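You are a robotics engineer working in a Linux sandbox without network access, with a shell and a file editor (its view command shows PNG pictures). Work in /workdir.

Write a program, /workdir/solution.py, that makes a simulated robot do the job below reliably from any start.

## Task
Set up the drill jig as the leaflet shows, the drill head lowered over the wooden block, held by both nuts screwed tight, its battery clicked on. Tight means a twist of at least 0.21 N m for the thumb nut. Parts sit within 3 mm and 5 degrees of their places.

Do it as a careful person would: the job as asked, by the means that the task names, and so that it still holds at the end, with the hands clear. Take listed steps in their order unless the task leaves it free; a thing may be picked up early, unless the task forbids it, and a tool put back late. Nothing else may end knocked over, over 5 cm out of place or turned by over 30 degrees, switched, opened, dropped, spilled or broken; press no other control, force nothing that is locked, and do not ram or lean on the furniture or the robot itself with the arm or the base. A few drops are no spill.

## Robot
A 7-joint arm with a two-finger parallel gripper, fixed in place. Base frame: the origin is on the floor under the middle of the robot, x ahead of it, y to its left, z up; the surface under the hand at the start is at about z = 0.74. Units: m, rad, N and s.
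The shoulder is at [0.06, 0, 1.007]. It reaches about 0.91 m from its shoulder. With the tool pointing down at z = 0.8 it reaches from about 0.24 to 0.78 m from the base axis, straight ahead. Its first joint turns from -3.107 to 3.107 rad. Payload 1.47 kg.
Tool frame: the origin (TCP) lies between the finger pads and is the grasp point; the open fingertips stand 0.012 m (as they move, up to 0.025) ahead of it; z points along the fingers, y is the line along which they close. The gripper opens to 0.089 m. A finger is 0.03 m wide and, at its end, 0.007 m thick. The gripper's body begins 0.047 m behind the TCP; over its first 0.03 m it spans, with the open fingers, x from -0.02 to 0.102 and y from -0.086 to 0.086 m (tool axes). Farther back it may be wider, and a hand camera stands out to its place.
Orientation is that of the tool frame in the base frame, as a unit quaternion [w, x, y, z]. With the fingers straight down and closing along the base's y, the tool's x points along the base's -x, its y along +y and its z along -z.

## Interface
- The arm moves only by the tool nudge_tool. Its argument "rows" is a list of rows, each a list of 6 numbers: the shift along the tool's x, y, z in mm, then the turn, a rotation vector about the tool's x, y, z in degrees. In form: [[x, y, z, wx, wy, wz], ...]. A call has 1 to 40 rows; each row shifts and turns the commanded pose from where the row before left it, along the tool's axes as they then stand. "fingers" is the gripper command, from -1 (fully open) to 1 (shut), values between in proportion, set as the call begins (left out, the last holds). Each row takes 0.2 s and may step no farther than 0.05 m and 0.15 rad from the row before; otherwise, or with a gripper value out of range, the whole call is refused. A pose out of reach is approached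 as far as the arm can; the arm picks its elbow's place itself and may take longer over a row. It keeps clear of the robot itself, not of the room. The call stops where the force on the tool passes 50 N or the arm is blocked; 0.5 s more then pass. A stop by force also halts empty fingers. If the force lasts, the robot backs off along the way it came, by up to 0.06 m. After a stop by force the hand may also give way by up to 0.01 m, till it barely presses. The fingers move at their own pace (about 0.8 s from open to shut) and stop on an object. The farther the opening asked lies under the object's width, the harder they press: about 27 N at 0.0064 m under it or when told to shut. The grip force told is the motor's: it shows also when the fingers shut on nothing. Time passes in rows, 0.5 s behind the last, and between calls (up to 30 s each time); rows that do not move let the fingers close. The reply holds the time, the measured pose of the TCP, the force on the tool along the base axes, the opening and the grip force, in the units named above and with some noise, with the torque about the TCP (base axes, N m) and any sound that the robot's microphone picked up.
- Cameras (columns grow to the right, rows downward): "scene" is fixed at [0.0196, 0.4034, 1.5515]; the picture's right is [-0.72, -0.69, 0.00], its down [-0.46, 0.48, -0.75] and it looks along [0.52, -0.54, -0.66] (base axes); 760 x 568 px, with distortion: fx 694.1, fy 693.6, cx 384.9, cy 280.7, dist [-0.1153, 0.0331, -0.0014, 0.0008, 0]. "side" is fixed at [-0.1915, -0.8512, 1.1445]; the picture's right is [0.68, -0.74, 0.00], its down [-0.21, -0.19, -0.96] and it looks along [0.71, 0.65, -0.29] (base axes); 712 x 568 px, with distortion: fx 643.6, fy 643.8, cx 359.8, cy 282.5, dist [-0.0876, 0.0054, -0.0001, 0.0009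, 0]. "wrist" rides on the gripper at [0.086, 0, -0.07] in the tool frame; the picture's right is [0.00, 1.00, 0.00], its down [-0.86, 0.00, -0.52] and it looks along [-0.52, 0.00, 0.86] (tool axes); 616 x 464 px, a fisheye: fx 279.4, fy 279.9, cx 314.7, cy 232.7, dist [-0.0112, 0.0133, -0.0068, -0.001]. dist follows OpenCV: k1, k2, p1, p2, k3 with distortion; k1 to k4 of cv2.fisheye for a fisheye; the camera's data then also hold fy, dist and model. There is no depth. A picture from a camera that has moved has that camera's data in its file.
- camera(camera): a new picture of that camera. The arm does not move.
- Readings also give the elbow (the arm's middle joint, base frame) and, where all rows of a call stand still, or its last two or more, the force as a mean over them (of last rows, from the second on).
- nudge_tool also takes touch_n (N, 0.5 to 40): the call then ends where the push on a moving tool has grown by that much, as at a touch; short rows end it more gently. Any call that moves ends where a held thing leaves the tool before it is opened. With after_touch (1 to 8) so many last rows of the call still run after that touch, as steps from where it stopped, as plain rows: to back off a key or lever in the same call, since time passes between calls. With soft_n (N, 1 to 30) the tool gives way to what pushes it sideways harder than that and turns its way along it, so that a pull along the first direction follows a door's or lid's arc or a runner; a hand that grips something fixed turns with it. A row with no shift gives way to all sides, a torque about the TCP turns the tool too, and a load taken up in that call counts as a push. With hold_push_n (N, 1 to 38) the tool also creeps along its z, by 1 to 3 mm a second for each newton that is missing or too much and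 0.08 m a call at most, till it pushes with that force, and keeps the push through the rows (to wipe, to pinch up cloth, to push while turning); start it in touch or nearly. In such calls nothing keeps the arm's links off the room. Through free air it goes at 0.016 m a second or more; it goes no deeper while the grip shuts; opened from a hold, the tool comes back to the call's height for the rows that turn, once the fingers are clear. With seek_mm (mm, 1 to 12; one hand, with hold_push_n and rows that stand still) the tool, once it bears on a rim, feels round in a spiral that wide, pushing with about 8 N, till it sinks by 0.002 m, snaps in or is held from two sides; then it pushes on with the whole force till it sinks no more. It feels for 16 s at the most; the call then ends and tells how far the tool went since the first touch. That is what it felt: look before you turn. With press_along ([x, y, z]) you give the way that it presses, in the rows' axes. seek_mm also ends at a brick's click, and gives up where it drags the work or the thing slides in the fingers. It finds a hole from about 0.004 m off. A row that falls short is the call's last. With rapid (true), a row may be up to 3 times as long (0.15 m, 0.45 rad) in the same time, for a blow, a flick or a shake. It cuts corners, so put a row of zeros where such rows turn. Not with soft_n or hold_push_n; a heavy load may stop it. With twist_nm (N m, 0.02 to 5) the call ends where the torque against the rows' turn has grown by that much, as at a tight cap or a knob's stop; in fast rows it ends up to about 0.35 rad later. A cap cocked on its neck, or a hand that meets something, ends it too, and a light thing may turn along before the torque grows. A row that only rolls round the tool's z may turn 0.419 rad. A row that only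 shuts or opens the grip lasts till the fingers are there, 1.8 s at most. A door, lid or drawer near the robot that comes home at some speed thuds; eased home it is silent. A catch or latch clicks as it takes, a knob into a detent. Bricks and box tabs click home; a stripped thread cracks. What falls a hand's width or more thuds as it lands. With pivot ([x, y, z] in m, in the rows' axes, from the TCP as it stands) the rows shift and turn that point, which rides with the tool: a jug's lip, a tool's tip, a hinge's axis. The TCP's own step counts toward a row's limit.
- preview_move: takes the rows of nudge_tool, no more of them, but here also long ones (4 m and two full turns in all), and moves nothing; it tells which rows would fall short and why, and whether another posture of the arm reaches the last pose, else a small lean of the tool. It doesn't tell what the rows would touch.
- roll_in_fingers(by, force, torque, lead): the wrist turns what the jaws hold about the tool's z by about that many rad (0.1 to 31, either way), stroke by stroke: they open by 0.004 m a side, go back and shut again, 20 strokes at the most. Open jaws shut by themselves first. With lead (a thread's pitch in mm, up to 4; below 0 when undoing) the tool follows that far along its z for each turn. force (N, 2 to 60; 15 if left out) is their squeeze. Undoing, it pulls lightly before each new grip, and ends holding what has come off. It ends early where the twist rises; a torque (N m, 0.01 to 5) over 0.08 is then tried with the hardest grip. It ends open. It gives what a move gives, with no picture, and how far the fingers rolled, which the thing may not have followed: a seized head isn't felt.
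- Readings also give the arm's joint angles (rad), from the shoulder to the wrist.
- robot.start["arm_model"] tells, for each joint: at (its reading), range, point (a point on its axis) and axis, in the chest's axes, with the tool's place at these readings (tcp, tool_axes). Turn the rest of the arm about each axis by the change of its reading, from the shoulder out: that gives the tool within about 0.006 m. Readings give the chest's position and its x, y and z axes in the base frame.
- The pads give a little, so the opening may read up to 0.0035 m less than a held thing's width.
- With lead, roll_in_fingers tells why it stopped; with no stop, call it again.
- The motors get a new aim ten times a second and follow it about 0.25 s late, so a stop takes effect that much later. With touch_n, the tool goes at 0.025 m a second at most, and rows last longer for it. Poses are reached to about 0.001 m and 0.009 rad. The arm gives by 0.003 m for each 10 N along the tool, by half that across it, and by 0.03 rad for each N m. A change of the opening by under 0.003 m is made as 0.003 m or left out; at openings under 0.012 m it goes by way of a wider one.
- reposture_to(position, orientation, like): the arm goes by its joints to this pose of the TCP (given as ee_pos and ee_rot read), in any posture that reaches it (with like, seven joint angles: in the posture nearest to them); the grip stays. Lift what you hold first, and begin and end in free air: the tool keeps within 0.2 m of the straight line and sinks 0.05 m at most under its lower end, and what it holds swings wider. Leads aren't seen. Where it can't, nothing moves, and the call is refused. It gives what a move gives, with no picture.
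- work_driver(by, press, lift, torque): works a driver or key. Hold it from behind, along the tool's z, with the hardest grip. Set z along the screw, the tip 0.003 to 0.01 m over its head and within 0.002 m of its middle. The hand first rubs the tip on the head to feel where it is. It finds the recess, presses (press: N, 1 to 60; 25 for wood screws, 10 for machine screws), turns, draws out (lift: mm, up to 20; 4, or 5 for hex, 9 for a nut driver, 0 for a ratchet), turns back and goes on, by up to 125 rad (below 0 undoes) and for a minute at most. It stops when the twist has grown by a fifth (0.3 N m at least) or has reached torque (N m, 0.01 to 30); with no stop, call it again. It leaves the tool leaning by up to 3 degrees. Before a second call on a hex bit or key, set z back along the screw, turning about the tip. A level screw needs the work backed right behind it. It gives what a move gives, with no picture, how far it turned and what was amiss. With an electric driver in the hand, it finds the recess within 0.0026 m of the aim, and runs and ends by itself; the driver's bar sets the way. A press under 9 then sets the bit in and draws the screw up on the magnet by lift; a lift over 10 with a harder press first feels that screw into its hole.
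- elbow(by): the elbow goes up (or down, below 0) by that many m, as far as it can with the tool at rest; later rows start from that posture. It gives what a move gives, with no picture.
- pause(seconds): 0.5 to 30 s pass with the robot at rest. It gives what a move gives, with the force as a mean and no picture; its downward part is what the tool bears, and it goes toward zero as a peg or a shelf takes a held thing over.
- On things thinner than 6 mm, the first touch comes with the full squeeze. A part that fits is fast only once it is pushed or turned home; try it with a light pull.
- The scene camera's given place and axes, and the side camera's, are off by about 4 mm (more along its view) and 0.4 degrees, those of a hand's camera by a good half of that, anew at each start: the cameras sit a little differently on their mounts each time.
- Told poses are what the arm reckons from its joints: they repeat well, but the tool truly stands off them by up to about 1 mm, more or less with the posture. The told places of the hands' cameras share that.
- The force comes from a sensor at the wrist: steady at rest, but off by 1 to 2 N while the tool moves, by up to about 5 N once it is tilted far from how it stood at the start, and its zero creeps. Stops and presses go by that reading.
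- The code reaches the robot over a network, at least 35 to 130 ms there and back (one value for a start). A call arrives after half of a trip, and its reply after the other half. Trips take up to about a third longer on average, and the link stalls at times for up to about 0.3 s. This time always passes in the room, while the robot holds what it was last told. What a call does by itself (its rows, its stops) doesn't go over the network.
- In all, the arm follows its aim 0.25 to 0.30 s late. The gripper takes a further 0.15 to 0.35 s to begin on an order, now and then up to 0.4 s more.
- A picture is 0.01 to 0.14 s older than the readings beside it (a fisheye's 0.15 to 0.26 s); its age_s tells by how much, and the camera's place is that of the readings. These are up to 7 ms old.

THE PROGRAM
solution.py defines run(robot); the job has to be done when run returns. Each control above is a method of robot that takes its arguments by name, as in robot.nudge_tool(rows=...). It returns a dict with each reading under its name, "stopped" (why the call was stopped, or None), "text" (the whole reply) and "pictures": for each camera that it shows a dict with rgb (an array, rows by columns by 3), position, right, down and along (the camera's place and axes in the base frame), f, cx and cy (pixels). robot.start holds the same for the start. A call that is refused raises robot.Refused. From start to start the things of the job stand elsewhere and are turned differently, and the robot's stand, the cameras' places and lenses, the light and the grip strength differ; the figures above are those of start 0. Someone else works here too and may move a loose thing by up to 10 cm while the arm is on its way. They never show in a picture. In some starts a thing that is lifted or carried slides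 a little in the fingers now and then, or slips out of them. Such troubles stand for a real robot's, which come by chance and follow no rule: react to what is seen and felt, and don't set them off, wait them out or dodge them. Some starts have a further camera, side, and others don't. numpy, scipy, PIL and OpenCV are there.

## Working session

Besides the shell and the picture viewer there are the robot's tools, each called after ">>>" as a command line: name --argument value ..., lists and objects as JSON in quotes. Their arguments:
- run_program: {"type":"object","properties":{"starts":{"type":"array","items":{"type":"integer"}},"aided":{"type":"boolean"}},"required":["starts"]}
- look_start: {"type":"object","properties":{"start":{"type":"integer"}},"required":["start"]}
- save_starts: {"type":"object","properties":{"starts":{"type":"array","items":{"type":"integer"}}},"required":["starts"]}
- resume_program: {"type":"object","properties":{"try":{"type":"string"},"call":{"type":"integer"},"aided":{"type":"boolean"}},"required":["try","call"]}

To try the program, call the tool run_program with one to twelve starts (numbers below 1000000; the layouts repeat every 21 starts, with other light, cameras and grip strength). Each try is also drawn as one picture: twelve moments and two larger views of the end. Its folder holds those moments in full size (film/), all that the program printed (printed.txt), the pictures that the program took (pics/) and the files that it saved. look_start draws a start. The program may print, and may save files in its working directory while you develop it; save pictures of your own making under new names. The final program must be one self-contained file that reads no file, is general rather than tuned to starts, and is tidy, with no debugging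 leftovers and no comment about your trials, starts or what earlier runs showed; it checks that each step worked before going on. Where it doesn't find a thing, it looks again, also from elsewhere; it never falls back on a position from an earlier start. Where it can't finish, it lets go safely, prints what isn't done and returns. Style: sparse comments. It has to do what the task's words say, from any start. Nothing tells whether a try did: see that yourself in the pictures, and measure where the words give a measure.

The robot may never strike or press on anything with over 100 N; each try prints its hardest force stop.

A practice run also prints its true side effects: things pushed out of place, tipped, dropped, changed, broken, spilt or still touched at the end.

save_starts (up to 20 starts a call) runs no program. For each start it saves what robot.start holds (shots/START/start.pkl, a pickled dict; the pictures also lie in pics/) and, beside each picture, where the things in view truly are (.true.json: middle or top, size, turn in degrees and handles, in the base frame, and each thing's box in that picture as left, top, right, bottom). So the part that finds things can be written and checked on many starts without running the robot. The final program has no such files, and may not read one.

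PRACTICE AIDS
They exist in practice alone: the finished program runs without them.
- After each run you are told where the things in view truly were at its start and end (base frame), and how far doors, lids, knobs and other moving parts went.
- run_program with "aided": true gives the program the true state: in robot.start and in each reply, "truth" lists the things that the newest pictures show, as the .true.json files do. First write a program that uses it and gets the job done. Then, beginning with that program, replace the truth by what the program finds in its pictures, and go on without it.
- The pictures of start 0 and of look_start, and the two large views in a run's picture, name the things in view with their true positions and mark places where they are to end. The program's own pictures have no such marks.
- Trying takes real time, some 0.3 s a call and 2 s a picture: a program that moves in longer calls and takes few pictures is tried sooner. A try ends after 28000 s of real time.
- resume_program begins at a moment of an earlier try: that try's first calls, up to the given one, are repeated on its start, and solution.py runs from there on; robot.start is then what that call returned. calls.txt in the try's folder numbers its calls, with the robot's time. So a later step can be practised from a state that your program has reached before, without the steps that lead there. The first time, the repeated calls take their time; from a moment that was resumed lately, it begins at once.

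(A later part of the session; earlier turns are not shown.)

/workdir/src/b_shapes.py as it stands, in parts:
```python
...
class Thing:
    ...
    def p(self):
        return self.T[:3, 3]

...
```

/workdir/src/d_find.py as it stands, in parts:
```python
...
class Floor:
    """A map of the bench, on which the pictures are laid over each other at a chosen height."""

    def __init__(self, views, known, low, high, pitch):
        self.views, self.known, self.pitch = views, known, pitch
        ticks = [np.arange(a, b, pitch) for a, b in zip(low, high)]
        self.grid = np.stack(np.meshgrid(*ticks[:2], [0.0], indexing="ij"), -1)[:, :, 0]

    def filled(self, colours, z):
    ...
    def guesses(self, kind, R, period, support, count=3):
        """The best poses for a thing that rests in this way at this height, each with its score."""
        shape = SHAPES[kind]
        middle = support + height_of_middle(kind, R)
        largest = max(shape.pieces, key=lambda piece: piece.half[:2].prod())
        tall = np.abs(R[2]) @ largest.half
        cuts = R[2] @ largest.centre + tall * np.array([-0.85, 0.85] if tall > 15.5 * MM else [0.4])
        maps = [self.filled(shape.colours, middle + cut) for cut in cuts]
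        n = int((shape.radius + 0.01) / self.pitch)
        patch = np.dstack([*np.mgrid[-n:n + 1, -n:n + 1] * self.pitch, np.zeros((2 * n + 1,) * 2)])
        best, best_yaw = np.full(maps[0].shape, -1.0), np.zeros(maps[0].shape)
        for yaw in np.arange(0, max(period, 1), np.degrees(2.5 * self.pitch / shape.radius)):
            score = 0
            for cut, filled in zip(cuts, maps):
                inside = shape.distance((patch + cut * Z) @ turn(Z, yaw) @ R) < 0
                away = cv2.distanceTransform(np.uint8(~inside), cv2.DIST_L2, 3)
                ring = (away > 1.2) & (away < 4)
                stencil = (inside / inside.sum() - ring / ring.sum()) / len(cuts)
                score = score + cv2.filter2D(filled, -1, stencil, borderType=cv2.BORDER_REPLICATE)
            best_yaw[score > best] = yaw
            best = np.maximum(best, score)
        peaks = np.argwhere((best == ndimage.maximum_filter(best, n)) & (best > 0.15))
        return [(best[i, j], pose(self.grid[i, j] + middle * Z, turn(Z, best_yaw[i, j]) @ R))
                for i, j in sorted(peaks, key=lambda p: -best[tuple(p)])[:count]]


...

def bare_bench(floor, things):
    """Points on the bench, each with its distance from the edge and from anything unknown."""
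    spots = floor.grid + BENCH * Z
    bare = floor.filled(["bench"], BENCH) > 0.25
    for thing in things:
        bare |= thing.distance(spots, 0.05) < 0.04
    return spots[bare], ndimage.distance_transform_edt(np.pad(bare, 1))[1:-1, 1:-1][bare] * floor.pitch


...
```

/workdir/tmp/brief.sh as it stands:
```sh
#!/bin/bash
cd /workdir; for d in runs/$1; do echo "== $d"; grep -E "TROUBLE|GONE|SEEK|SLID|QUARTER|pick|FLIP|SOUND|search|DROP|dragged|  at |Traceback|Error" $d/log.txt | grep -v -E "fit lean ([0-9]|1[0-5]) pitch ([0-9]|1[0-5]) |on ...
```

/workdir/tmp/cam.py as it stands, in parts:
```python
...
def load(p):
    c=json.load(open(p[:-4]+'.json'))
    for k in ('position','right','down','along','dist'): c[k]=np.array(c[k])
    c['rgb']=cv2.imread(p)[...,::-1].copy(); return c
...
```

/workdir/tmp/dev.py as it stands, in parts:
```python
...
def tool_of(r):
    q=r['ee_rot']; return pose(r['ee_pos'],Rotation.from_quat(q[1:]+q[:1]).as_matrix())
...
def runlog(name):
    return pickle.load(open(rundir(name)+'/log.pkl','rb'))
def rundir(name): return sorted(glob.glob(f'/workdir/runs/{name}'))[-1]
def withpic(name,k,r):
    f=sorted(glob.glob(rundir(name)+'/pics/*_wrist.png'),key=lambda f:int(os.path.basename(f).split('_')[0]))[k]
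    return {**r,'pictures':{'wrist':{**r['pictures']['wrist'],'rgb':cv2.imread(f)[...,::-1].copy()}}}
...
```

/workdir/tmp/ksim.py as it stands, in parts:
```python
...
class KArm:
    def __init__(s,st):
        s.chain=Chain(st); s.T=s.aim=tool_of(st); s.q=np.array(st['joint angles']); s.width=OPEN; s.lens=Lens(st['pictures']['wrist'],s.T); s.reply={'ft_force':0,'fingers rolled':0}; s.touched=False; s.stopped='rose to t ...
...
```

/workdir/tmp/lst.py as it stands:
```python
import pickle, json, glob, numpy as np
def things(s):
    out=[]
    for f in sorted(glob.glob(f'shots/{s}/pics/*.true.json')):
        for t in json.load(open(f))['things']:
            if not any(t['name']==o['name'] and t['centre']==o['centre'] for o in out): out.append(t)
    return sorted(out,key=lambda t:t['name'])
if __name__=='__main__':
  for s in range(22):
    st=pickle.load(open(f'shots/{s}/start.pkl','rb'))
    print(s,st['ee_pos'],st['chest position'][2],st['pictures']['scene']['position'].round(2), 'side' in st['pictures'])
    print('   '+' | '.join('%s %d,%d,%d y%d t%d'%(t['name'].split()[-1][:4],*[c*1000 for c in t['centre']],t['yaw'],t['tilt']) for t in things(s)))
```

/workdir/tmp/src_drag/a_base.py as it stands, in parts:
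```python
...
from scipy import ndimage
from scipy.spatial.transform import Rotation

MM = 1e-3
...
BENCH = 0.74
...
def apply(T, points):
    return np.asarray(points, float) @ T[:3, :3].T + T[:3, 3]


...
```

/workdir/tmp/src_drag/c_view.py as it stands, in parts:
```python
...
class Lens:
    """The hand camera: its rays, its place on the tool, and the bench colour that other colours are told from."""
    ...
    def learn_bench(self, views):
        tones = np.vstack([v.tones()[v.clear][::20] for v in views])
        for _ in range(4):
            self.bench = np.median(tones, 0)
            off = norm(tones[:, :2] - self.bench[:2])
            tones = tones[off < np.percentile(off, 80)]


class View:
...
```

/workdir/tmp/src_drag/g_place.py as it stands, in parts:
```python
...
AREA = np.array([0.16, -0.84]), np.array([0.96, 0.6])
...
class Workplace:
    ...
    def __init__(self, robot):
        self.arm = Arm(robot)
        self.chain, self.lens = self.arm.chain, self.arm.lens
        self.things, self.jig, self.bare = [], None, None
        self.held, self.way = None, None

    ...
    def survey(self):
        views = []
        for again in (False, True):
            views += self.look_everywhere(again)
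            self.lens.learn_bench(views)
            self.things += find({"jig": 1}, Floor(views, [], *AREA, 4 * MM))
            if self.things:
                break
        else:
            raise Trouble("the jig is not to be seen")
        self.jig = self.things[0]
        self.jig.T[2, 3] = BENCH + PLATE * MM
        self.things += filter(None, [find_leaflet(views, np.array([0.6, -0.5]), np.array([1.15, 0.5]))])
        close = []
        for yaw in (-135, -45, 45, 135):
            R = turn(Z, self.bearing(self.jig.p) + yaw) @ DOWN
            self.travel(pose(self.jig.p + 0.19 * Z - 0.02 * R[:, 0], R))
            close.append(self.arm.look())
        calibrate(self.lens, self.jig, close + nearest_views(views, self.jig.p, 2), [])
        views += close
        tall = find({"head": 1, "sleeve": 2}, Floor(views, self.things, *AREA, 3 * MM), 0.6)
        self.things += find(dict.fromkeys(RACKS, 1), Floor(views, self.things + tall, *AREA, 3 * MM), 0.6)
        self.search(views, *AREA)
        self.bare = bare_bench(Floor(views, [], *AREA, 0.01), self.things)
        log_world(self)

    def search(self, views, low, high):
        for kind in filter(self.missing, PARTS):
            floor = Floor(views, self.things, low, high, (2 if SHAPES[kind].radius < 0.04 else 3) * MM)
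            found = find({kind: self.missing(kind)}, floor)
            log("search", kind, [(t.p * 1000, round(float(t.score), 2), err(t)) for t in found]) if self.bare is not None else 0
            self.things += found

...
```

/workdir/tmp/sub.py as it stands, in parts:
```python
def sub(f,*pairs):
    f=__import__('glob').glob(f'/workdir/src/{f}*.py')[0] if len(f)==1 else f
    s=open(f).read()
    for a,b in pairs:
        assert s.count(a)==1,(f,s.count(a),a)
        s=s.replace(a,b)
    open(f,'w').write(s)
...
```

```bash
cd /workdir; cat src/c_view.py src/f_seats.py; cat tmp/tail.py; cat tmp/dev.py; cat tmp/m1.txt
```

```text
# ---------------------------------------------------------------- pictures

# Each colour as middles and spreads of the three tones (see View.tones), counted from the bench's.
COLOURS = {
    "bench": [(0, 0, 0, 0.03, 0.03, 0.35), (0, 0, -0.7, 0.04, 0.04, 0.4)],
    "blue": [(-0.06, 0.35, -0.5, 0.06, 0.05, 0.5)],
    "brass": [(0.33, -0.62, -0.2, 0.07, 0.15, 0.55), (0.27, -0.3, 0.65, 0.05, 0.12, 0.15)],
    "brown": [(0.42, -0.09, -0.45, 0.04, 0.04, 0.35)],
    "grey": [(0.17, 0.14, -0.4, 0.04, 0.04, 0.9)],
    "orange": [(0.76, -0.62, -0.8, 0.1, 0.16, 0.45)],
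    "red": [(1.2, -0.02, -1.4, 0.25, 0.12, 0.45)],
    "wood": [(0.28, -0.06, 0.3, 0.035, 0.04, 0.35)],
}


class Lens:
    """The hand camera: its rays, its place on the tool, and the bench colour that other colours are told from."""

    def __init__(self, picture, tool):
        self.focal, self.middle = np.array([picture["f"], picture["fy"]]), np.array([picture["cx"], picture["cy"]])
        self.bend = np.append(np.array(picture["dist"])[::-1], 1)
        self.size = picture["rgb"].shape[:2]
        flat = (np.indices(self.size)[::-1].transpose(1, 2, 0) - self.middle) / self.focal
        angles = np.linspace(0, 1.5, 500)
        off = np.interp(norm(flat), angles * np.polyval(self.bend, angles ** 2), angles)
        self.rays = np.dstack([unit(flat) * np.sin(off)[..., None], np.cos(off)])
        self.circle = norm(flat * self.focal) < 0.485 * self.size[1]
        self.told = inv(tool) @ self.frame(picture)
        self.mount = self.told.copy()
        self.bench = None

    @staticmethod
    def frame(picture):
        axes = np.stack([picture["right"], picture["down"], picture["along"]], 1)
        return pose(picture["position"], Rotation.from_matrix(axes).as_matrix())

    def pixels(self, p):
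        r = norm(p[..., :2]) + 1e-12
        off = np.minimum(np.arctan2(r, p[..., 2]), 1.5)
        return p[..., :2] * (off * np.polyval(self.bend, off ** 2) / r)[..., None] * self.focal + self.middle

    def clear_of_hand(self, width):
        mask = np.zeros(self.size, np.uint8)
        for piece, T, _, _ in hand_pieces(width)[:12]:
            uv = self.pixels(apply(inv(self.mount) @ T, piece.skin(0.01)))
            cv2.fillConvexPoly(mask, cv2.convexHull(np.rint(uv).astype(np.int32)), 1)
        return self.circle & (cv2.dilate(mask, np.ones((5, 5))) == 0)

    def learn_bench(self, views):
        tones = np.vstack([v.tones()[v.clear][::20] for v in views])
        for _ in range(4):
            self.bench = np.median(tones, 0)
            off = norm(tones[:, :2] - self.bench[:2])
            tones = tones[off < np.percentile(off, 80)]


class View:
    def __init__(self, lens, picture, tcp, width):
        self.lens = lens
        self.tool = pose(tcp, lens.frame(picture)[:3, :3] @ lens.told[:3, :3].T)
        self.image = cv2.GaussianBlur(picture["rgb"].astype(np.float32), (0, 0), 0.7)
        self.clear = lens.clear_of_hand(width)
        self.shares = None

    @property
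    def T(self):
        return self.tool @ self.lens.mount

    @property
    def eye(self):
        return self.T[:3, 3]

    def pixels(self, points):
        return self.lens.pixels(apply(inv(self.T), points))

    def pixel_size(self, point):
        return norm(point - self.eye) / self.lens.focal[0]

    def at(self, layer, uv):
        rows, columns = self.lens.size
        u, v = np.rint(uv[..., 0]).astype(int), np.rint(uv[..., 1]).astype(int)
        return layer[v.clip(0, rows - 1), u.clip(0, columns - 1)] * ((v > 1) & (v < rows - 2))

    def tones(self):
        """Per pixel: red and blue against green, and brightness, all as logarithms."""
        r, g, b = np.log(self.image + 5).transpose(2, 0, 1)
        return np.dstack([r - g, b - g, g])

    def share(self, colours, window=np.s_[:]):
        """Per pixel, how likely it has one of these colours."""
        if self.shares is None:
            tones = self.tones() - self.lens.bench.astype(np.float32)
            bench = self.clear & (norm(tones[..., :2]) < 0.06)
            if bench.sum() > 3000:
                tones[..., 2] -= np.median(tones[bench, 2])
            odds = {}
            for name, blobs in COLOURS.items():
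                odds[name] = sum((1 + np.sum(((tones - b[:3]) / b[3:]) ** 2, -1) / 8) ** -6 / b[3:].prod()
                                 for b in np.float32(blobs))
            total = sum(odds.values())
            self.shares = {name: (o / total).astype(np.float16) for name, o in odds.items()}
        return sum(self.shares[c][window].astype(np.float32) for c in colours)

    def outline(self, thing, others, pitch=2.5):
        """The thing's visible edges: points, their pixels and the pixel direction across them."""
        eye = self.eye
        pitch = max(pitch * self.pixel_size(thing.p), thing.shape.radius / 45)
        points, along = thing.shape.edges(thing.local(eye), pitch)
        points, along = apply(thing.T, points), along @ thing.T[:3, :3].T
        seen = self.at(self.clear, self.pixels(points)) & ~thing.hides(eye, points, 0.1 * MM)
        for other in others:
            seen[seen] = ~other.hides(eye, points[seen] + 2 * MM * unit(eye - points[seen]))
        points, along = points[seen], along[seen]
        uv = self.pixels(points)
        return points, uv, unit(self.pixels(points + 1e-4 * along) - uv)[:, ::-1] * [1, -1]

    def nearest_edges(self, uv, across, reach):
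        """How many pixels off the picture's edge lies from each point, and how clear that edge is."""
        half = int(2 * (2.5 * reach + 1.5))
        steps = np.arange(-half, half + 1) / 2
        profile = 0
        for side in (-1, 0, 1):
            p = np.float32((uv + side * across[:, ::-1] * [1, -1])[:, None] + steps[:, None] * across[:, None])
            profile = profile + cv2.remap(self.image, p[..., 0], p[..., 1], cv2.INTER_CUBIC) / 3
        slope = norm(profile[:, 2:] - profile[:, :-2]) / np.sqrt(profile[:, 1:-1].mean((1, 2)) + 20)[:, None]
        a, b, c = slope[:, :-2], slope[:, 1:-1], slope[:, 2:]
        offset = steps[2:-2] + np.clip(0.25 * (a - c) / np.minimum(a - 2 * b + c, -1e-6), -0.3, 0.3)
        clarity = np.clip((b - 0.25) / 1.0, 0, 1) * ((b >= a) & (b > c) & self.at(self.clear, p[:, 2:-2]))
        best = np.arange(len(uv)), np.argmax(clarity * np.exp(-(offset / reach) ** 2 / 4), 1)
        return offset[best], clarity[best]

    def edge_terms(self, thing, others, reach):
        """Edge points, pixels that each moves per metre, the pixels it is off, and its weight."""
        points, uv, across = self.outline(thing, others)
        if not len(points):
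            return points, points, np.zeros(0), np.zeros(0)
        offset, clarity = self.nearest_edges(uv, across, reach)
        moved = self.pixels(points[:, None] + 1e-5 * np.eye(3)) - uv[:, None]
        slope = np.sum(moved * across[:, None], -1) / 1e-5
        return points, slope, offset, clarity / (1 + (offset / reach) ** 2) ** 2


def stiffness(shift_mm, turn_degrees, axes=np.eye(3)):
    """How firmly a pose is believed, from its expected errors along and about the given axes."""
    errors = np.hstack([np.broadcast_to(shift_mm, 3) * MM, np.radians(np.broadcast_to(turn_degrees, 3))])
    frame = np.kron(np.eye(2), axes)
    return frame @ np.diag(errors ** -2.0) @ frame.T


def twist(A, B):
    return np.hstack([B[:3, 3] - A[:3, 3], rotvec(B[:3, :3] @ A[:3, :3].T)])


def twisted(T, by):
    return pose(T[:3, 3] + by[:3], spin(by[3:]) @ T[:3, :3])


def align(thing, views, others, belief, reaches=(3, 2, 1.5, 1, 1, 0.7, 0.7)):
    """Moves the thing's pose onto the edges in the pictures; gives the share of its edges that were met."""
    expected, met = thing.T, 0.0
    for reach in reaches:
        points, slope, offset, weight = map(np.concatenate, zip(*(v.edge_terms(thing, others, reach) for v in views)))
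        J = np.hstack([slope, np.cross(points - thing.p, slope)])
        step = np.linalg.solve(J.T @ (J * weight[:, None]) + belief,
                               J.T @ (weight * offset) + belief @ twist(thing.T, expected))
        thing.T, met = twisted(thing.T, step), weight.sum() / (len(weight) + 5)
    return met


def calibrate(lens, jig, views, others):
    """Finds the camera's place on the tool together with the jig's pose."""
    expected = jig.T
    belief = np.zeros((12, 12))
    belief[:6, :6] = stiffness((20, 20, 0.3), (0.02, 0.02, 5))
    belief[6:, 6:] = stiffness(2.5, 0.25)
    for reach in (5, 4, 3, 3, 2, 2, 1.5, 1, 1, 0.7, 0.7, 0.5, 0.5):
        H, b = belief.copy(), belief @ np.hstack([twist(jig.T, expected), twist(lens.mount, lens.told)])
        for view in views:
            points, slope, offset, weight = view.edge_terms(jig, others, reach)
            R = view.tool[:3, :3]
            J = np.hstack([slope, np.cross(points - jig.p, slope), -slope @ R, -np.cross(points - view.eye, slope) @ R])
            H += J.T @ (J * weight[:, None])
            b += J.T @ (weight * offset)
        step = np.linalg.solve(H, b)
        jig.T, lens.mount = twisted(jig.T, step[:6]), twisted(lens.mount, step[6:])


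# ---------------------------------------------------------------- the leaflet's steps

class Seat:
    """A part's place on the jig, how far above it the part first meets the jig, and where it may be let go (mm)."""

    def __init__(self, kind, place, entry, releases=(0,)):
        self.kind, self.T, self.entry = kind, pose(np.array(place) * MM), entry * MM
        self.releases = np.array(releases) * MM
        self.thing, self.done = None, False
        # How far short of its goal the part may stop, and the sideways steps (mm) to try where it catches.
        self.slack = {"nut": 4.5, "head": 6, "sleeve": 10}.get(kind, 3.8) * MM
        self.taps = [(0, 0)]
        if kind in WOOD:
            self.taps = [(1.2, 0), (-1.2, 0), (0, 1.2), (0, -1.2), (2.4, 0), (-2.4, 0)]
        if kind == "battery":
            self.taps = [(1.5, 0), (-1.5, 0)]

    def goals(self, jig):
        """Sets of poses in which the part may be let go, the lowest first."""
        # Wood that leans toward the fences takes the hand camera's bracket past the post.
        lean = turn(X, -7 * (self.kind in WOOD))
        spins = np.array([pose(R=turn(Z, a)) for a in range(0, 360, 15 if self.kind in ROUND else 180)])
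        return [jig.T @ self.T @ pose(release * Z, lean) @ spins for release in self.releases]

    def entry_over(self, jig, goal):
        return (jig.T @ self.T)[2, 3] + self.entry - goal[2, 3]

    def allows(self, G):
        """Which grasps suit the way this part goes in."""
        pitch = angle(G[:, :3, 2], -Z)
        if self.kind in WOOD:
            return (pitch > 7) & (pitch < 16) & (G[:, 2, 0] < 0)
        return pitch < {"washer": 39, "nut": 31, "battery": 26, "sleeve": 61, "pin": 53, "head": 61}[self.kind]


def leaflet_steps():
    posts = [s * POST for s in BOTH]
    return ([Seat("pin", (x, y, 12), 12, (0, 4)) for x, y in PIN_HOLES]
            + [Seat("board", (0, 0, 6), 33, (3,)), Seat("block", (0, 0, 21), 21, (3,))]
            + [Seat("sleeve", (x, 0, 49.5), POST_TOP) for x in posts]
            + [Seat("head", (0, 0, 106), POST_TOP - 99)]
            + [Seat("washer", (x, 0, 119.5), POST_TOP - 117, (1, 6, 12)) for x in posts]
            + [Seat("nut", (x, 0, 130), POST_TOP - 122, (8,)) for x in posts]
            + [Seat("battery", (0, 0, 189.6), 6)])


# ======== dev tail
import pickle, time, traceback
np.set_printoptions(precision=2, suppress=True, linewidth=250)
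SC = np.array([1000] * 3 + [57.3] * 3)
KIND={'waste board':'board','wooden block':'block','stop pin':'pin','depth sleeve':'sleeve','thick washer':'washer','small drill head':'head','thumb nut':'nut','battery pack':'battery'}
DEV = dict(n=0, pics=0, truth=[], t=0, out=None, log=[])
def log(*a):
    if DEV['out'] is None: DEV['out'] = open('log.txt', 'w')
    print('%d/%d/%.0fs' % (DEV['n'], DEV['pics'], DEV['t']), *[round(float(x), 2) if isinstance(x, (float, np.floating)) else x for x in a], file=DEV['out'], flush=True)
def err(th):
    c = [th.p - t['centre'] for t in DEV['truth'] if KIND.get(t['name']) == th.kind]
    return (min(c, key=norm) * 1000).round(1) if c else None
def log_world(job):
    snapshot(job)
    log('jig', job.jig.p * 1000, heading(job.jig.T[:3, 0]), 'mount', twist(job.lens.told, job.lens.mount) * SC)
    log(' | '.join('%s %d,%d,%d %.2f' % (t.kind, *(t.p * 1000), getattr(t, 'score', 0)) for t in job.things))
def log_held(job, t):
    log('  held err', err(t))
    DEV.setdefault('held', []).append((DEV['pics'], t.kind, t.T, [(x.kind, x.T) for x in job.things]))
    if not DEV.get('replay'): pickle.dump(DEV['held'], open('held.pkl', 'wb'))
def snapshot(job):
    DEV.setdefault('snaps', []).append((DEV['n'], DEV['pics'], [(t.kind, t.T, t.fitted) for t in job.things], job.arm.q))
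    if not DEV.get('replay'): pickle.dump(DEV['snaps'], open('snaps.pkl', 'wb'))
def slim(r):
    return {**r, 'pictures': {n: {k: v for k, v in p.items() if k != 'rgb'} for n, p in (r.get('pictures') or {}).items()}}
class Spy:
    def __init__(self, robot):
        self.r, self.start, self.Refused = robot, robot.start, robot.Refused
    def __getattr__(self, name):
        def f(**k):
            DEV['n'] += 1
            try: r = getattr(self.r, name)(**k)
            except self.Refused as e:
                DEV['log'].append((name, k, str(e))); log('REFUSED', name, e); raise
            DEV['log'].append((name, k, slim(r)))
            if r.get('pictures'): DEV['pics'] += 1; DEV['truth'] = r.get('truth', [])
            DEV['t'] = r.get('time_s', DEV['t'])
            if r.get('stopped') and 'touch_n' not in k: log('STOP', name, r['stopped'])
            for key in r:
                if 'sound' in key or 'heard' in key: log('SOUND', key, r[key])
            return r
        return f
_run = run
def run(robot):
    t0 = time.process_time()
    try: _run(Spy(robot))
    except Exception:
        log(traceback.format_exc()); print('EXC', traceback.format_exc().splitlines()[-1][:150])
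    finally:
        log('cpu', time.process_time() - t0)
        if not DEV.get('replay'): pickle.dump((slim(robot.start), DEV['log']), open('log.pkl', 'wb'))
import sys,pickle,glob,json,time,os
sys.path.insert(0,'/workdir/tmp')
for f in sorted(glob.glob('/workdir/src/*.py')): exec(compile(open(f).read(),f,'exec'))
import cam
from lst import things as true_things
np.set_printoptions(precision=2,suppress=True,linewidth=200)
STARTS=[0,1,3,4,5,7,9,10,12,15,17,20]
KIND={'waste board':'board','wooden block':'block','stop pin':'pin','depth sleeve':'sleeve','thick washer':'washer','small drill head':'head','thumb nut':'nut','battery pack':'battery'}
def tool_of(r):
    q=r['ee_rot']; return pose(r['ee_pos'],Rotation.from_quat(q[1:]+q[:1]).as_matrix())
def survey(s):
    st=pickle.load(open(f'/workdir/shots/{s}/start.pkl','rb')); L=pickle.load(open(f'/workdir/runs/008_start{s}/log.pkl','rb'))
    lens=Lens(st['pictures']['wrist'],tool_of(st)); V=[View(lens,c,r['ee_pos'],r['width']) for r,c,_ in L]; lens.learn_bench(V[:6])
    return lens,V,L
def true_jig(s):
    o=np.mean([t['centre'] for t in true_things(s%21) if 'sleeve' in t['name']],0)-[.08,.35,0]
    return pose([o[0],o[1],.756],turn(Z,-90))
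def true_world(s):
    J=true_jig(s); W=[Thing('jig',J)]
    for k,d in (('stand',(75,-255)),('tray',(-15,-260)),('sleeve rack',(80,350)),('pin rack',(80,220))): W.append(Thing(k,shifted(J,np.array([*d,-16])*MM)))
    for t in true_things(s%21):
        th=Thing(KIND[t['name']],pose(t['centre'],turn(Z,t['yaw'])@turn(X,t['tilt']))); th.tilt=t['tilt']; W.append(th)
    return W
def overlay(v,things,P=None,half=.1,N=400,others=()):
    if P is None: k=1; c=np.array([308,232]); im=v.image.copy(); sz=(616,464)
    else:
        c=v.pixels(np.asarray(P,float)); k=N/2/(half/v.pixel_size(P)); sz=(N,N)
        im=cv2.warpAffine(v.image,np.array([[k,0,N/2-k*c[0]],[0,k,N/2-k*c[1]]]),sz,flags=cv2.INTER_CUBIC)
    im=(255*(im.clip(0,255)/255.)**0.7).astype('uint8')
    for t in things:
        for a in (v.outline(t,[o for o in others if o is not t],pitch=min(2.5,5/k))[1]-c)*k+np.array(sz)/2: cv2.circle(im,(int(round(a[0])),int(round(a[1]))),0,(0,255,255),-1)
    return im
SC = np.array([1000] * 3 + [57.3] * 3)
def runlog(name):
    return pickle.load(open(rundir(name)+'/log.pkl','rb'))
def rundir(name): return sorted(glob.glob(f'/workdir/runs/{name}'))[-1]
def withpic(name,k,r):
    f=sorted(glob.glob(rundir(name)+'/pics/*_wrist.png'),key=lambda f:int(os.path.basename(f).split('_')[0]))[k]
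    return {**r,'pictures':{'wrist':{**r['pictures']['wrist'],'rgb':cv2.imread(f)[...,::-1].copy()}}}
STD={'time_s','ee_pos','ee_rot','ft_force','torque','width','grip_force','joint angles','elbow','chest position','chest axes','text','pictures','truth','mean force',"joints allow a turn about the tool's z of"}
def calls(name,a,b):
    st,L=runlog(name); T=tool_of(st); t=0
    for i,(n,k,r) in enumerate(L,1):
        if n=='camera' or isinstance(r,str): continue
        A=T
        for row in k.get('rows',[]): A=A@pose(np.array(row[:3])*MM,spin(np.radians(row[3:])))
        if n=='reposture_to': A=tool_of(dict(ee_pos=k['position'],ee_rot=k['orientation']))
        N=tool_of(r)
        if a<=i<=b: print(i,n[:5],len(k.get('rows',[])),'%.1fs'%(r['time_s']-t),{x:np.round(y,2).tolist() for x,y in k.items() if x not in('rows','position','orientation','like','seconds')},'ask',(twist(T,A)*SC)[:3].round(1),'err',(twist(A,N)*SC).round(1),'F',np.round(r.get('mean force',r['ft_force']),1),'w%.1f'%(r['width']*1000),'Mz',r['torque'][2],{x:str(y)[:110] for x,y in r.items() if x not in STD and y is not None and not x.startswith('stopped in')} or '')
        T=N; t=r['time_s']
def runviews(name,mount=None):
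    """lens, {picture number: view} with .truth"""
    st,L=runlog(name); st=withpic(name,0,st); lens=Lens(st['pictures']['wrist'],tool_of(st)); V={}; last=st
    for i,(n,k,r) in enumerate(L,1):
        if isinstance(r,str): continue
        if n!='camera': last=r; continue
        j=len(V)+1; V[j]=View(lens,withpic(name,j,r)['pictures']['wrist'],np.array(last['ee_pos']),last['width']); V[j].truth=r.get('truth',[]); V[j].width=last['width']; V[j].call=i
    lens.learn_bench([V[j] for j in range(1,7)])
    l=open(rundir(name)+'/log.txt').read(); m=np.array(re.search(r'mount \[(.*?)\]',l).group(1).split(),float)/SC
    lens.mount=twisted(lens.told,m); return lens,V
def truth_thing(v,kind,near=None):
    t=min((t for t in v.truth if KIND.get(t['name'])==kind),key=lambda t:norm(t['centre']-(v.tool[:3,3] if near is None else near)))
    return Thing(kind,pose(t['centre'],turn(Z,t['yaw'])@turn(X,t['tilt'])))
import re
def topview(W,c,half,N=400,hand=None):
    im=np.full((N,N,3),235,np.uint8); k=N/2/half
    px=lambda p:np.rint(np.stack([N/2-(p[...,1]-c[1])*k,N/2-(p[...,0]-c[0])*k],-1)).astype(np.int32)
    col=dict(grey=(120,120,120),blue=(70,110,200),brass=(220,180,40),brown=(120,70,40),wood=(220,190,140),red=(200,30,30),orange=(240,120,20))
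    P=[(apply(t.T,p.skin(.004)),col[p.colour]) for t in W for p in t.shape.pieces]
    for s,cl in sorted(P,key=lambda p:p[0][:,2].max()):
        h=cv2.convexHull(px(s)); cv2.fillConvexPoly(im,h,cl); cv2.polylines(im,[h],True,(0,0,0))
    for r in (.724,.8,.87): cv2.circle(im,tuple(map(int,px(np.array([.06,0,0])))),int(r*k),(255,0,0))
    cv2.line(im,tuple(map(int,px(np.array([.06,0,0])))),(N//2,N//2),(0,160,0))
    if hand is not None:
        for p,T,_,_ in hand_pieces(hand[1]): cv2.polylines(im,[cv2.convexHull(px(apply(hand[0]@T,p.skin(.01))))],True,(255,0,255))
    return im
def best_world(s):
    W=true_world(s); f=f'/workdir/tmp/world{s}.pkl'
    W[4].T=shifted(W[0].T,np.array([70,215,-16])*MM)
    if os.path.exists(f):
        for k,T in pickle.load(open(f,'rb')):
            if k=='leaflet': W.append(Thing(k,T))
            for w in W:
                if w.kind==k and getattr(w,'tilt',0) and norm(w.p-T[:3,3])<.006: w.T=pose(w.p,T[:3,:3])
    else: W.append(Thing('leaflet',pose([.91,0,.74],turn(Z,-90))@LEAN))
    for w in W:
        if w.kind=='washer' and not w.tilt: w.T[2,3]+=.0005
    return W
```

```bash
cd /workdir; cat tmp/m1.txt; grep -h "search " runs/028_*/log.txt runs/024_*/log.txt | grep -v "\[\]" | cut -c1-200 | awk '{$1=""; print}' | head -60; for r in runs/028_*; do echo $r; grep -h "leaflet" $r/log.txt | head -1 | grep -o "leaflet [0-9,-]*"; done
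```

```text
 search pin [(array([520.35, 1.4 , 780.82]), 1.49, array([0.4, 0.4, 0.8]))]
 search pin [(array([536.73, 53.19, 747.09]), 1.51, array([-0.3, 0.2, 0.1]))]
 search pin [(array([483.87, -53.26, 780.73]), 1.48, array([-0.1, -0.3, 0.7]))]
 search pin [(array([ 363.49, -106.82, 746.76]), 1.32, array([ 0.5, 0.2, -0.2]))]
 search sleeve [(array([709.49, -65.99, 750.12]), 1.55, array([0.5, 0. , 0.1]))]
 search sleeve [(array([ 386.67, -111.87, 751.78]), 1.63, array([0.7, 0.1, 1.8]))]
 search on jig 1.74 [-0.4 0.3 0.8]
 search on jig 1.59 None
 search on jig 1.6 [-0.4 0.1 0.5]
 search on jig 1.59 [-0.4 0. 0.2]
 search washer [(array([508.91, 20.69, 751.03]), 1.05, array([ 0.9, -0.3, 0. ]))]
 search washer [(array([ 370.5 , -220.39, 743.79]), 1.62, array([0.5, 0.6, 1.8]))]
 search washer [(array([ 299.87, -252.73, 743.9 ]), 1.5, array([ 0.9, -0.7, 1.9]))]
 search on jig 0.49 [-12.8 298.5 34.9]
 search nut [(array([838.74, -27.38, 748.32]), 1.47, array([-0.3, 0.6, 0.3]))]
 search nut [(array([ 486.85, -440.05, 750.7 ]), 1.52, array([ 0.8, -0.1, -0.3]))]
 search nut [(array([485.3 , 142.61, 747.75]), 1.62, array([ 0.3, 0.6, -0.2]))]
 search nut [(array([485.04, 142.23, 747.86]), 1.66, array([ 0. , 0.2, -0.1]))]
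 search nut [(array([ 472.75, -396.17, 748.25]), 1.54, array([-0.2, -0.2, 0.2]))]
 search nut [(array([ 462.08, -396.63, 748.04]), 1.46, None)]
 search nut [(array([ 311.54, -343.82, 755.32]), 1.51, array([0.5, 0.2, 1.3]))]
 search battery [(array([ 448.27, -321.74, 758.32]), 1.1, array([0.3, 0.3, 1.3]))]
 search battery [(array([ 177.95, -363.15, 758.34]), 0.99, array([ 0.9, -329.2, 6.3]))]
 search battery [(array([ 177.88, -362.71, 758.48]), 0.98, array([ 0.9, -328.7, 6.5]))]
 search battery [(array([ 177.88, -362.65, 758.23]), 0.98, array([ 0.9, -329.7, 6.2]))]
 search battery [(array([ 178.14, -363.03, 758.26]), 0.96, array([ 1.1, -330. , 6.3]))]
 search battery [(array([ 177.71, -346.72, 757.53]), 0.87, array([ 0.7, -313.7, 5.5]))]
 search pin [(array([ 551.92, -263.62, 780.1 ]), 1.44, array([-0.1, -0.6, 0.1]))]
 search pin [(array([ 529.36, -254.11, 763.38]), 1.48, array([ 0.4, -0.1, 0.4]))]
 search pin [(array([ 538.26, -261.93, 762.92]), 1.41, array([ 0.3, 0.1, -0.1]))]
 search pin [(array([ 344.58, -300.9 , 741.85]), 1.2, array([-1.4, 1.1, -5.1]))]
 search pin [(array([ 548.35, -391.62, 763.44]), 1.51, array([ 0.3, -0.6, 0.4]))]
 search pin [(array([ 502.01, -253.37, 780.76]), 1.55, array([0. , 0.6, 0.8]))]
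 search pin [(array([ 372.39, -317.87, 747.12]), 1.34, array([0.4, 0.1, 0.1]))]
 search pin [(array([ 500.77, -180.61, 763.38]), 1.51, array([-0.2, 0.4, 0.4]))]
 search pin [(array([303.92, -39.48, 746.39]), 1.44, array([-0.1, 0.5, -0.6]))]
 search sleeve [(array([534.15, -90.74, 805.75]), 1.66, array([0.2, 0.3, 0.8]))]
 search sleeve [(array([615.01, -43.76, 751.01]), 1.75, array([0. , 0.2, 1. ]))]
 search sleeve [(array([ 590.11, -279.73, 805.99]), 1.69, array([0.1, 0.3, 1. ]))]
 search sleeve [(array([ 657.55, -279.26, 751.2 ]), 1.59, array([-0.4, -0.3, 1.2]))]
 search washer [(array([ 437.72, -193.97, 743.33]), 1.7, array([0.7, 0. , 1.3]))]
 search washer [(array([ 410.05, -188.97, 742.74]), 1.58, array([0. , 0. , 0.7]))]
 search washer [(array([ 405. , -283.28, 743.65]), 1.54, array([-0. , -0.3, 1.7]))]
 search on jig 1.2 [ 69.4 165.5 6.7]
 search washer [(array([ 188.88, -378.64, 741.74]), 0.87, array([-292.1, 173.4, -9.3]))]
 search washer [(array([ 188.4 , -510.61, 741.21]), 1.01, array([-292.6, 41.4, -9.8]))]
 search washer [(array([ 191.04, -637.59, 749.03]), 0.92, array([-290. , -85.6, -2. ]))]
 search washer [(array([ 188.49, -771.96, 741.79]), 0.96, array([-292.5, -220. , -9.2]))]
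 search washer [(array([ 193.67, -677.24, 758.06]), 0.97, array([-287.3, -125.2, 7.1]))]
 search on jig 1.45 [ 0.1 -0.6 1. ]
 search washer [(array([ 189.08, -373.69, 741.65]), 0.86, array([-291.9, 178.3, -9.4]))]
 search washer [(array([ 188.73, -509.68, 741.41]), 1.0, array([-292.3, 42.3, -9.6]))]
 search washer [(array([ 193.91, -632.53, 756.84]), 0.94, array([-287.1, -80.5, 5.8]))]
 search on jig 1.43 [ 0.2 -0.6 0.8]
 search washer [(array([ 188.92, -375.74, 741.76]), 0.86, array([-292.1, 176.3, -9.2]))]
 search washer [(array([ 188.53, -505.89, 740.95]), 0.98, array([-292.5, 46.1, -10.1]))]
 search on jig 1.15 [ 7. -162.5 0.8]
 search washer [(array([ 189.02, -374.68, 741.72]), 0.87, array([-292. , 177.3, -9.3]))]
 search washer [(array([ 188.47, -506.83, 741.29]), 0.99, array([-292.5, 45.2, -9.7]))]
 search washer [(array([ 194.15, -632.49, 757.48]), 0.94, array([-286.8, -80.5, 6.5]))]
runs/028_start11
leaflet 842,57,745
runs/028_start13
leaflet 789,-85,744
runs/028_start16
leaflet 822,-71,741
runs/028_start8
leaflet 833,-20,745
```

```bash
cd /workdir; export OMP_NUM_THREADS=1 OPENBLAS_NUM_THREADS=1; grep -h "search " runs/028_*/log.txt | grep -v "\[\]" | grep -E "array\(\[ ?(8[5-9]|9)[0-9]" | cut -c1-140 | head; cat > tmp/hull.py <<'E'
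exec(open('/workdir/tmp/dev.py').read())
ims=[]
for name in ('028_start16','028_start11','028_start13','028_start8'):
    st,L=runlog(name); st=withpic(name,0,st); lens=Lens(st['pictures']['wrist'],tool_of(st)); V=[]; last=st
    for i,(n,k,r) in enumerate(L,1):
        if isinstance(r,str): continue
        if n!='camera': last=r; continue
        V.append(View(lens,withpic(name,len(V)+1,r)['pictures']['wrist'],np.array(last['ee_pos']),last['width']))
        if len(V)==10: break
    lens.learn_bench(V[:6])
    W=[Thing(k,T) for k,T,f in pickle.load(open(rundir(name)+'/snaps.pkl','rb'))[0][2]]
    F=Floor(V,[],*AREA,0.01); f=F.filled(['bench'],BENCH)
    spots,cl=bare_bench(F,W)
    im=cv2.resize(np.dstack([np.uint8(f*255)]*3),None,fx=4,fy=4,interpolation=cv2.INTER_NEAREST)
    px=lambda p:np.rint(((p[...,:2]-AREA[0])/0.01*4+2)[...,::-1]).astype(np.int32)
    bare=ndimage.binary_erosion(f>0.25)
    cv2.polylines(im,[cv2.convexHull(px(F.grid[bare]))],True,(255,0,0))
    for t in W: cv2.polylines(im,[cv2.convexHull(px(apply(t.T,t.shape.skin)))],True,(0,200,0))
    ims.append(im)
cv2.imwrite('/workdir/tmp/o.png',np.vstack([np.hstack(ims[:2]),np.hstack(ims[2:])])[...,::-1])
E
python3 tmp/hull.py; cat tmp/m1.txt
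```

```text
940/216/1618s search washer [(array([904.76, 129.37, 739.04]), 0.9, array([ 370.8,  251.4, -136. ]))]
pin 3 [-21.  17.   7.] [-1.    0.08  0.  ] drag1 [3. 8.] push8 [ 30. -32.] fetch53 58s
```

View /workdir/tmp/o.png

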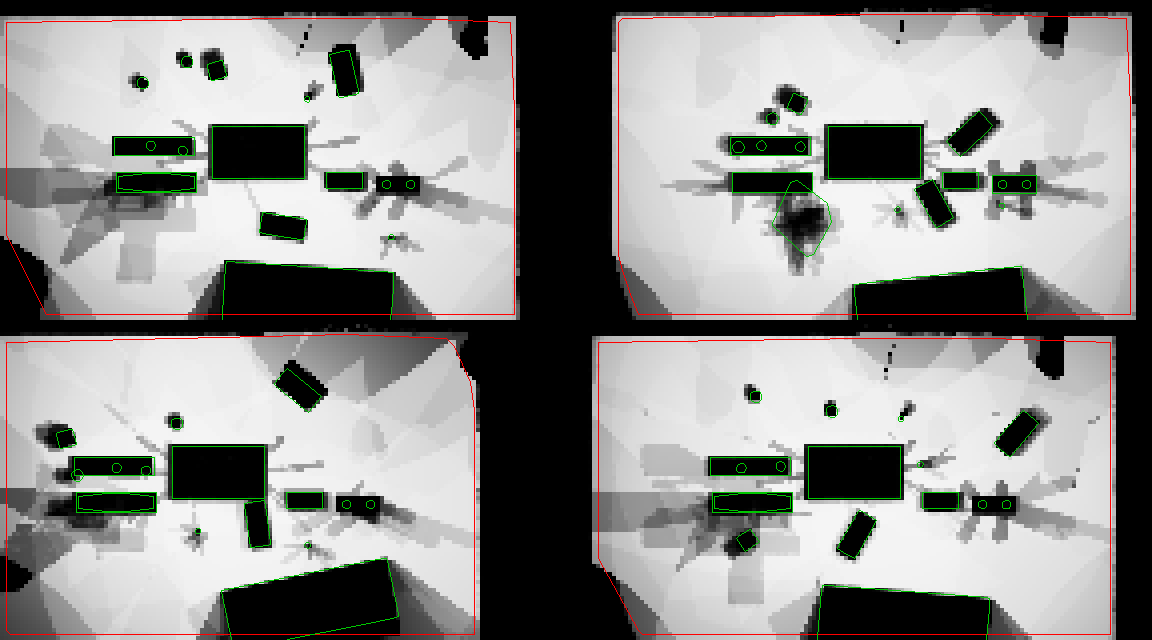

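```bash
cd /workdir; export OMP_NUM_THREADS=1 OPENBLAS_NUM_THREADS=1; cat tmp/sub.py; cat > tmp/e1.py <<'E'
exec(open('/workdir/tmp/sub.py').read())
sub('a',("import re\n",""),("from scipy.spatial.transform","from scipy.spatial import ConvexHull\nfrom scipy.spatial.transform"))
sub('d',("""    def __init__(self, views, known, low, high, pitch):
        self.views, self.known, self.pitch = views, known, pitch
""","""    def __init__(self, views, known, low, high, pitch, borders=()):
        self.views, self.known, self.pitch, self.borders = views, known, pitch, borders
"""),
("""            best = np.maximum(best, score)
""","""            best = np.maximum(best, score)
        for border in self.borders:
            best[(self.grid + Z) @ border > 0] = -1
"""),
('''def bare_bench(floor, things):
''','''def bench_borders(floor):
    """Lines just inside the edges of the bench, as (a, b, c) with ax + by + c < 0 within."""
    bare = ndimage.binary_erosion(floor.filled(["bench"], BENCH) > 0.25)
    return ConvexHull(floor.grid[bare][:, :2]).equations


def bare_bench(floor, things):
'''))
sub('g',("        self.things, self.jig, self.bare = [], None, None\n","        self.things, self.jig, self.bare, self.borders = [], None, None, ()\n"),
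("""        self.search(views, *AREA)
        self.bare = bare_bench(Floor(views, [], *AREA, 0.01), self.things)
""","""        bench = Floor(views, [], *AREA, 0.01)
        self.borders = bench_borders(bench)
        self.search(views, *AREA)
        self.bare = bare_bench(bench, self.things)
"""),
("else 3) * MM)\n            found","else 3) * MM, self.borders)\n            found"))
E
python3 tmp/e1.py; cat tmp/ksim.py | head -60; cat tmp/m1.txt; tmp/brief.sh '028_start16' 60 | grep -n -i "washer" | head -30
```

```text
def sub(f,*pairs):
    f=__import__('glob').glob(f'/workdir/src/{f}*.py')[0] if len(f)==1 else f
    s=open(f).read()
    for a,b in pairs:
        assert s.count(a)==1,(f,s.count(a),a)
        s=s.replace(a,b)
    open(f,'w').write(s)
def cut(f,start,end,new):
    """replace from start marker up to (not including) end marker"""
    f=__import__('glob').glob(f'/workdir/src/{f}*.py')[0] if len(f)==1 else f
    s=open(f).read(); assert s.count(start)==1,(f,s.count(start),start)
    a=s.index(start); b=s.index(end,a+len(start)) if end else len(s)
    open(f,'w').write(s[:a]+new+s[b:])
"""kinematic dry run of the planning layer"""
from dev import *
OUT=[]
def log(*a):
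    if a[0]=='pick': OUT.append(a[1][:3]+{'fit':'','fetch':'F','slide':'S','nip':'N','push':'P','drag':'D'}[a[2]]+':'+'/'.join(re.findall(r'\d+',a[3])).replace('0/0/0','-'))
    if a[0]=='TROUBLE':
        OUT.append('<%s>'%a[1])
        if os.environ.get('RAISE'): raise a[1]
err=snapshot=lambda t:None
align=lambda *a,**k:1
colour_match=lambda *a:1
fit_in_hand=log_held=lambda *a:None
class KArm:
    def __init__(s,st):
        s.chain=Chain(st); s.T=s.aim=tool_of(st); s.q=np.array(st['joint angles']); s.width=OPEN; s.lens=Lens(st['pictures']['wrist'],s.T); s.reply={'ft_force':0,'fingers rolled':0}; s.touched=False; s.stopped='rose to the torque'
    def follow(s,P,**k):
        for T in P[2::3]+P[-1:]:
            q,ok=s.chain.solve(T[None],s.q)
            if not ok[0]: raise Trouble('short')
            if abs(q[0]-s.q).max()>.5: OUT.append('JUMP%s%s'%(s.q.round(1),q[0].round(1)))
            s.q=q[0]; s.T=s.aim=T
        return True
    move=Arm.move; feel=Arm.feel
    def swing_to(s,T,q): s.T=s.aim=T; s.q=q
    def set_opening(s,w): s.width=w or s.job.last.width
    def look(s): return None
    def rest(s): pass
    def call(s,*a,**k): pass
Arm=KArm
import dev
vars(dev).update({k:globals()[k] for k in 'Arm log err snapshot align colour_match fit_in_hand log_held'.split()})
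class KJob(Job):
    def recheck(s,*a): pass
    def click(s,*a): return True
    def is_seated(s,*a,**k): return True
    def inspect(s,thing): thing.T=resting(thing); s.look_round(thing.p, thing.p[2] - BENCH + 0.19, 0.07, (100, -100)); return [1]
    def shove(s,thing,way): OUT.append('DRAG'+thing.kind); thing.T=way.path[-1]@inv(way.hold)
    def pick(s,thing,way):
        s.last=way
        if way.purpose!='fit': OUT.append('[sp%.0f l%.0f %s]'%(s.chain.spare_reach((thing.T@way.approach)[None])[0]*1e3,link_room(s.chain,way.q[None],s.things)[0]*1e3,way.q.round(1)))
        if way.purpose!='fit': IMS.append(cam.label(topview(s.things,thing.p,.25,330,(thing.T@way.approach,way.opening)),'%s %s'%(s.name,way.purpose)))
        super().pick(thing,way)
IMS=[]
def dry(s,W,only=None):
    st=pickle.load(open(f'/workdir/shots/{s}/start.pkl','rb')); j=KJob(st); j.arm.job=j; j.name=s; j.things+=W; j.jig=W[0]
    g=lattice((.2,-.8,.74),(.95,.55,.74),.01).reshape(-1,3); j.bare=g,np.min([g[:,0]-.19,g[:,1]+.81,.56-g[:,1]],0)
    OUT.clear(); j.look_everywhere(False)
    for seat in j.seats:
        t0=time.time()
        if only and seat.kind not in only:
            t=j.loose([seat.kind])[0]; t.T=j.jig.T@seat.T; t.fitted=True; seat.thing=t; continue
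        try: j.fit(seat)
        except Trouble as e:
            if os.environ.get('RAISE'): raise
            OUT[-7:]=['FAIL']; t=j.held or j.loose([seat.kind])[0]
            if j.held: j.things.append(t); j.held=None
            t.T=j.jig.T@seat.T; t.fitted=True; seat.thing=t; j.arm.swing_to(tool_of(st),np.array(st['joint angles']))
        if time.time()-t0>12: OUT.append('(%.0fs)'%(time.time()-t0))
    print(s,*[o for o in OUT if not o.endswith(':-') and o[3:]!=':10/10/0'],flush=True)
if __name__=='__main__':
pin 3 [-21.  17.   7.] [-1.    0.08  0.  ] drag1 [3. 8.] push8 [ 30. -32.] fetch53 58s
pin 7 [38. 79. -9.] [-0.99 -0.16  0.  ] drag9 [-54. 118.] fit53 16s
2:37/12 at [-121 -132 8.74] [0. 0. 1.]|52/14 DROP pin |53/14 SOUND heard thud|66/17 search pin [(([ 502, -253, 780]), 1.55, ([0. , 0.6, 0.8]))]|72/19 at [ 53.44 -33.19 23.92] [-0. 0. 1.]|75/20 pin drag l4 by [-70. 0. 0.]|79/20 dragged [-0. -0. -1.79] False [0.4, 0.2, 0.5]|87/22 GONE pin [ 430 -253 780] [58.9 64.3 33.5]|87/22 search pin [(([ 372, -317, 747]), 1.34, ([0.4, 0.1, 0.1]))]|93/24 at [ 117 -162 -9.09] [-0.47 0.88 0. ]|96/25 pin fetch l60p150 |117/27 at [-249 -54.85 -8.67] [-0.01 -1. 0. ]|120/28 pin fit l52p38 |147/32 at [-332 212 8.23] [-0. 0. 1.]|158/34 SLID pin prior err [ 0.9 -0.4 0.3] err [ 0.8 -0.2 1.7]|162/34 DROP pin |163/34 SOUND heard thud|176/37 search pin [(([ 500, -180, 763]), 1.51, ([-0.2, 0.4, 0.4]))]|183/39 at [-19.58 -34.33 7.61] [-0.93 -0.37 0. ]|186/40 pin drag l4 by [-108 -19.1 0. ]|190/40 dragged [-0. -0. -1.96] False [0.2, 0.1, 0.3]|198/42 GONE pin [ 391 -199 763] [-110 -34.5 -4. ]|198/42 search pin [(([303, -39.48, 746]), 1.44, ([-0.1, 0.5, -0.6]))]|204/44 at [-160 -230 -7.77] [-0.63 -0.78 0. ]|207/45 pin fit l52p38 |221/46 SEEK |234/49 at [-61.23 184 -10.91] [0. 0. 1.]|259/54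 at [-214 -195 -5.78] [-0. 0. 1.]|287/59 at [-319 80.32 42.37] [-0. -0. 1.]|301/61 DROP sleeve |315/64 search sleeve [(([534, -90.74, 805]), 1.66, ([0.2, 0.3, 0.8]))]|321/66 at [-109 -0.53 49.66] [-0. 0. 1.]|324/67 sleeve drag l4 by [70. 0. 0.]|328/67 dragged [-0. -0. -2.32] False [-0.1, 0.0, 0.2]|337/69 GONE sleeve [604 -91.12 805] [-10.8 -47.1 55.8]|337/69 search sleeve [(([615, -43.76, 751]), 1.75, ([0. , 0.2, 1. ]))]|345/71 at [-156 80.31 -4.92] [1. 0.03 0. ]|348/72 sleeve fetch l22p67 |366/74 at [-289 -64.73 34.13] [-0. -0. 1.]|394/79 at [-380 80.52 42.37] [-0. -0. 1.]|408/81 DROP sleeve |409/81 SOUND heard thud|422/84 search sleeve [(([ 590, -279, 805]), 1.69, ([0.1, 0.3, 1. ]))]|430/86 at [79.96 55.35 48.48] [-0. 0. 1.]|433/87 sleeve drag l4 by [39.39 6.95 0. ]|437/87 dragged [-0. -0. -1.79] False [1.0, 0.3, 3.3]|446/89 GONE sleeve [ 630 -272 805] [-28. 6.3 55.4]|446/89 search sleeve [(([ 657, -279, 751 ]), 1.59, ([-0.4, -0.3, 1.2]))]|454/91 at [ 79.02 122 -5.72] [ 1. -0.07 0. ]|458/92 sleeve fetch l0p90 |474/94 at [-290 -64.57 -4.74] [0.97 0.26 0. ]|477/95 sleeve fit l45p45 |503/99 at [255 74.69 69.72] [ 0. -0. 1.]|532/104 at [188 -4.8 0.11] [ 0.53 -0.25 0.81]|535/105 washer fit l3p38 |549/106 DROP washer |564/109 search washer [(([ 437, -193, 743]), 1.7, ([0.7, 0. , 1.3]))]|572/111 at [ -6.47 -97.53 -12.84] [ 0. -0. 1.]|576/112 washer drag l4 by [-39.39 6.95 0. ]|580/112 dragged [-0. -0. -2.5] False [1.6, 0.0, 3.3]|
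```

```bash
cd /workdir; ls tmp/*.py | tr '\n' ' '; grep -n "replay" tmp/*.py | grep -v tail.py | head; grep -n "search washer\|DROP washer\|on jig" runs/028_start16/log.txt | cut -c1-150 | head -20; cat tmp/m1.txt
```

```text
tmp/calls.py tmp/cam.py tmp/dev.py tmp/dim2.py tmp/dims.py tmp/dn.py tmp/e.py tmp/e1.py tmp/findall.py tmp/g27.py tmp/gb.py tmp/gf.py tmp/gone.py tmp/h15.py tmp/h15b.py tmp/hd.py tmp/held.py tmp/hull.py tmp/kflip.py tmp/ksim.py tmp/lst.py tmp/mc.py tmp/mcj.py tmp/mkresume.py tmp/nv.py tmp/ori.py tmp/p59.py tmp/plantest.py tmp/replay.py tmp/sol014.py tmp/sub.py tmp/survey.py tmp/t.py tmp/t1.py tmp/t2.py tmp/t3.py tmp/t4.py tmp/t5.py tmp/t6.py tmp/tail.py tmp/tl.py tmp/v103.py tmp/x1.py tmp/x_arm.py tmp/x_drag.py tmp/x_drop.py tmp/x_flip.py tmp/x_near.py tmp/x_onjig.py tmp/x_ref.py tmp/x_resume.py tmp/x_tight.py tmp/x_tight2.py tmp/replay.py:4:    ns={'__name__':'s'}; exec(compile(src,'s','exec'),ns); D=ns['DEV']; D['replay']=1; D['out']=open(os.devnull,'w')
tmp/sol014.py:1744:    if not DEV.get('replay'): pickle.dump(DEV['snaps'], open('snaps.pkl', 'wb'))
tmp/sol014.py:1772:        if not DEV.get('replay'): pickle.dump((slim(robot.start), DEV['log']), open('log.pkl', 'wb'))
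136:549/106/944s DROP washer [-31.39 -71.97   0.  ]
138:564/109/964s search washer [(array([ 437.72, -193.97,  743.33]), 1.7, array([0.7, 0. , 1.3]))]
144:588/114/1016s search washer [(array([ 410.05, -188.97,  742.74]), 1.58, array([0. , 0. , 0.7]))]
148:598/117/1031s search washer [(array([ 405.  , -283.28,  743.65]), 1.54, array([-0. , -0.3,  1.7]))]
157:627/123/1070s search washer []
158:644/127/1091s search washer []
159:644/127/1091s search on jig 1.2 [ 69.4 165.5   6.7]
160:662/133/1141s search washer [(array([ 188.88, -378.64,  741.74]), 0.87, array([-292.1,  173.4,   -9.3]))]
162:668/135/1151s search washer [(array([ 188.4 , -510.61,  741.21]), 1.01, array([-292.6,   41.4,   -9.8]))]
164:674/137/1160s search washer [(array([ 191.04, -637.59,  749.03]), 0.92, array([-290. ,  -85.6,   -2. ]))]
166:680/139/1166s search washer [(array([ 188.49, -771.96,  741.79]), 0.96, array([-292.5, -220. ,   -9.2]))]
175:715/146/1214s search washer [(array([ 193.67, -677.24,  758.06]), 0.97, array([-287.3, -125.2,    7.1]))]
177:721/148/1224s search washer []
178:730/151/1236s search washer []
179:745/155/1255s search washer []
180:745/155/1255s search on jig 1.45 [ 0.1 -0.6  1. ]
181:764/161/1308s search washer [(array([ 189.08, -373.69,  741.65]), 0.86, array([-291.9,  178.3,   -9.4]))]
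183:770/163/1319s search washer [(array([ 188.73, -509.68,  741.41]), 1.0, array([-292.3,   42.3,   -9.6]))]
185:776/165/1327s search washer [(array([ 193.91, -632.53,  756.84]), 0.94, array([-287.1,  -80.5,    5.8]))]
187:782/167/1334s search washer []
pin 3 [-21.  17.   7.] [-1.    0.08  0.  ] drag1 [3. 8.] push8 [ 30. -32.] fetch53 58s
pin 7 [38. 79. -9.] [-0.99 -0.16  0.  ] drag9 [-54. 118.] fit53 16s
```

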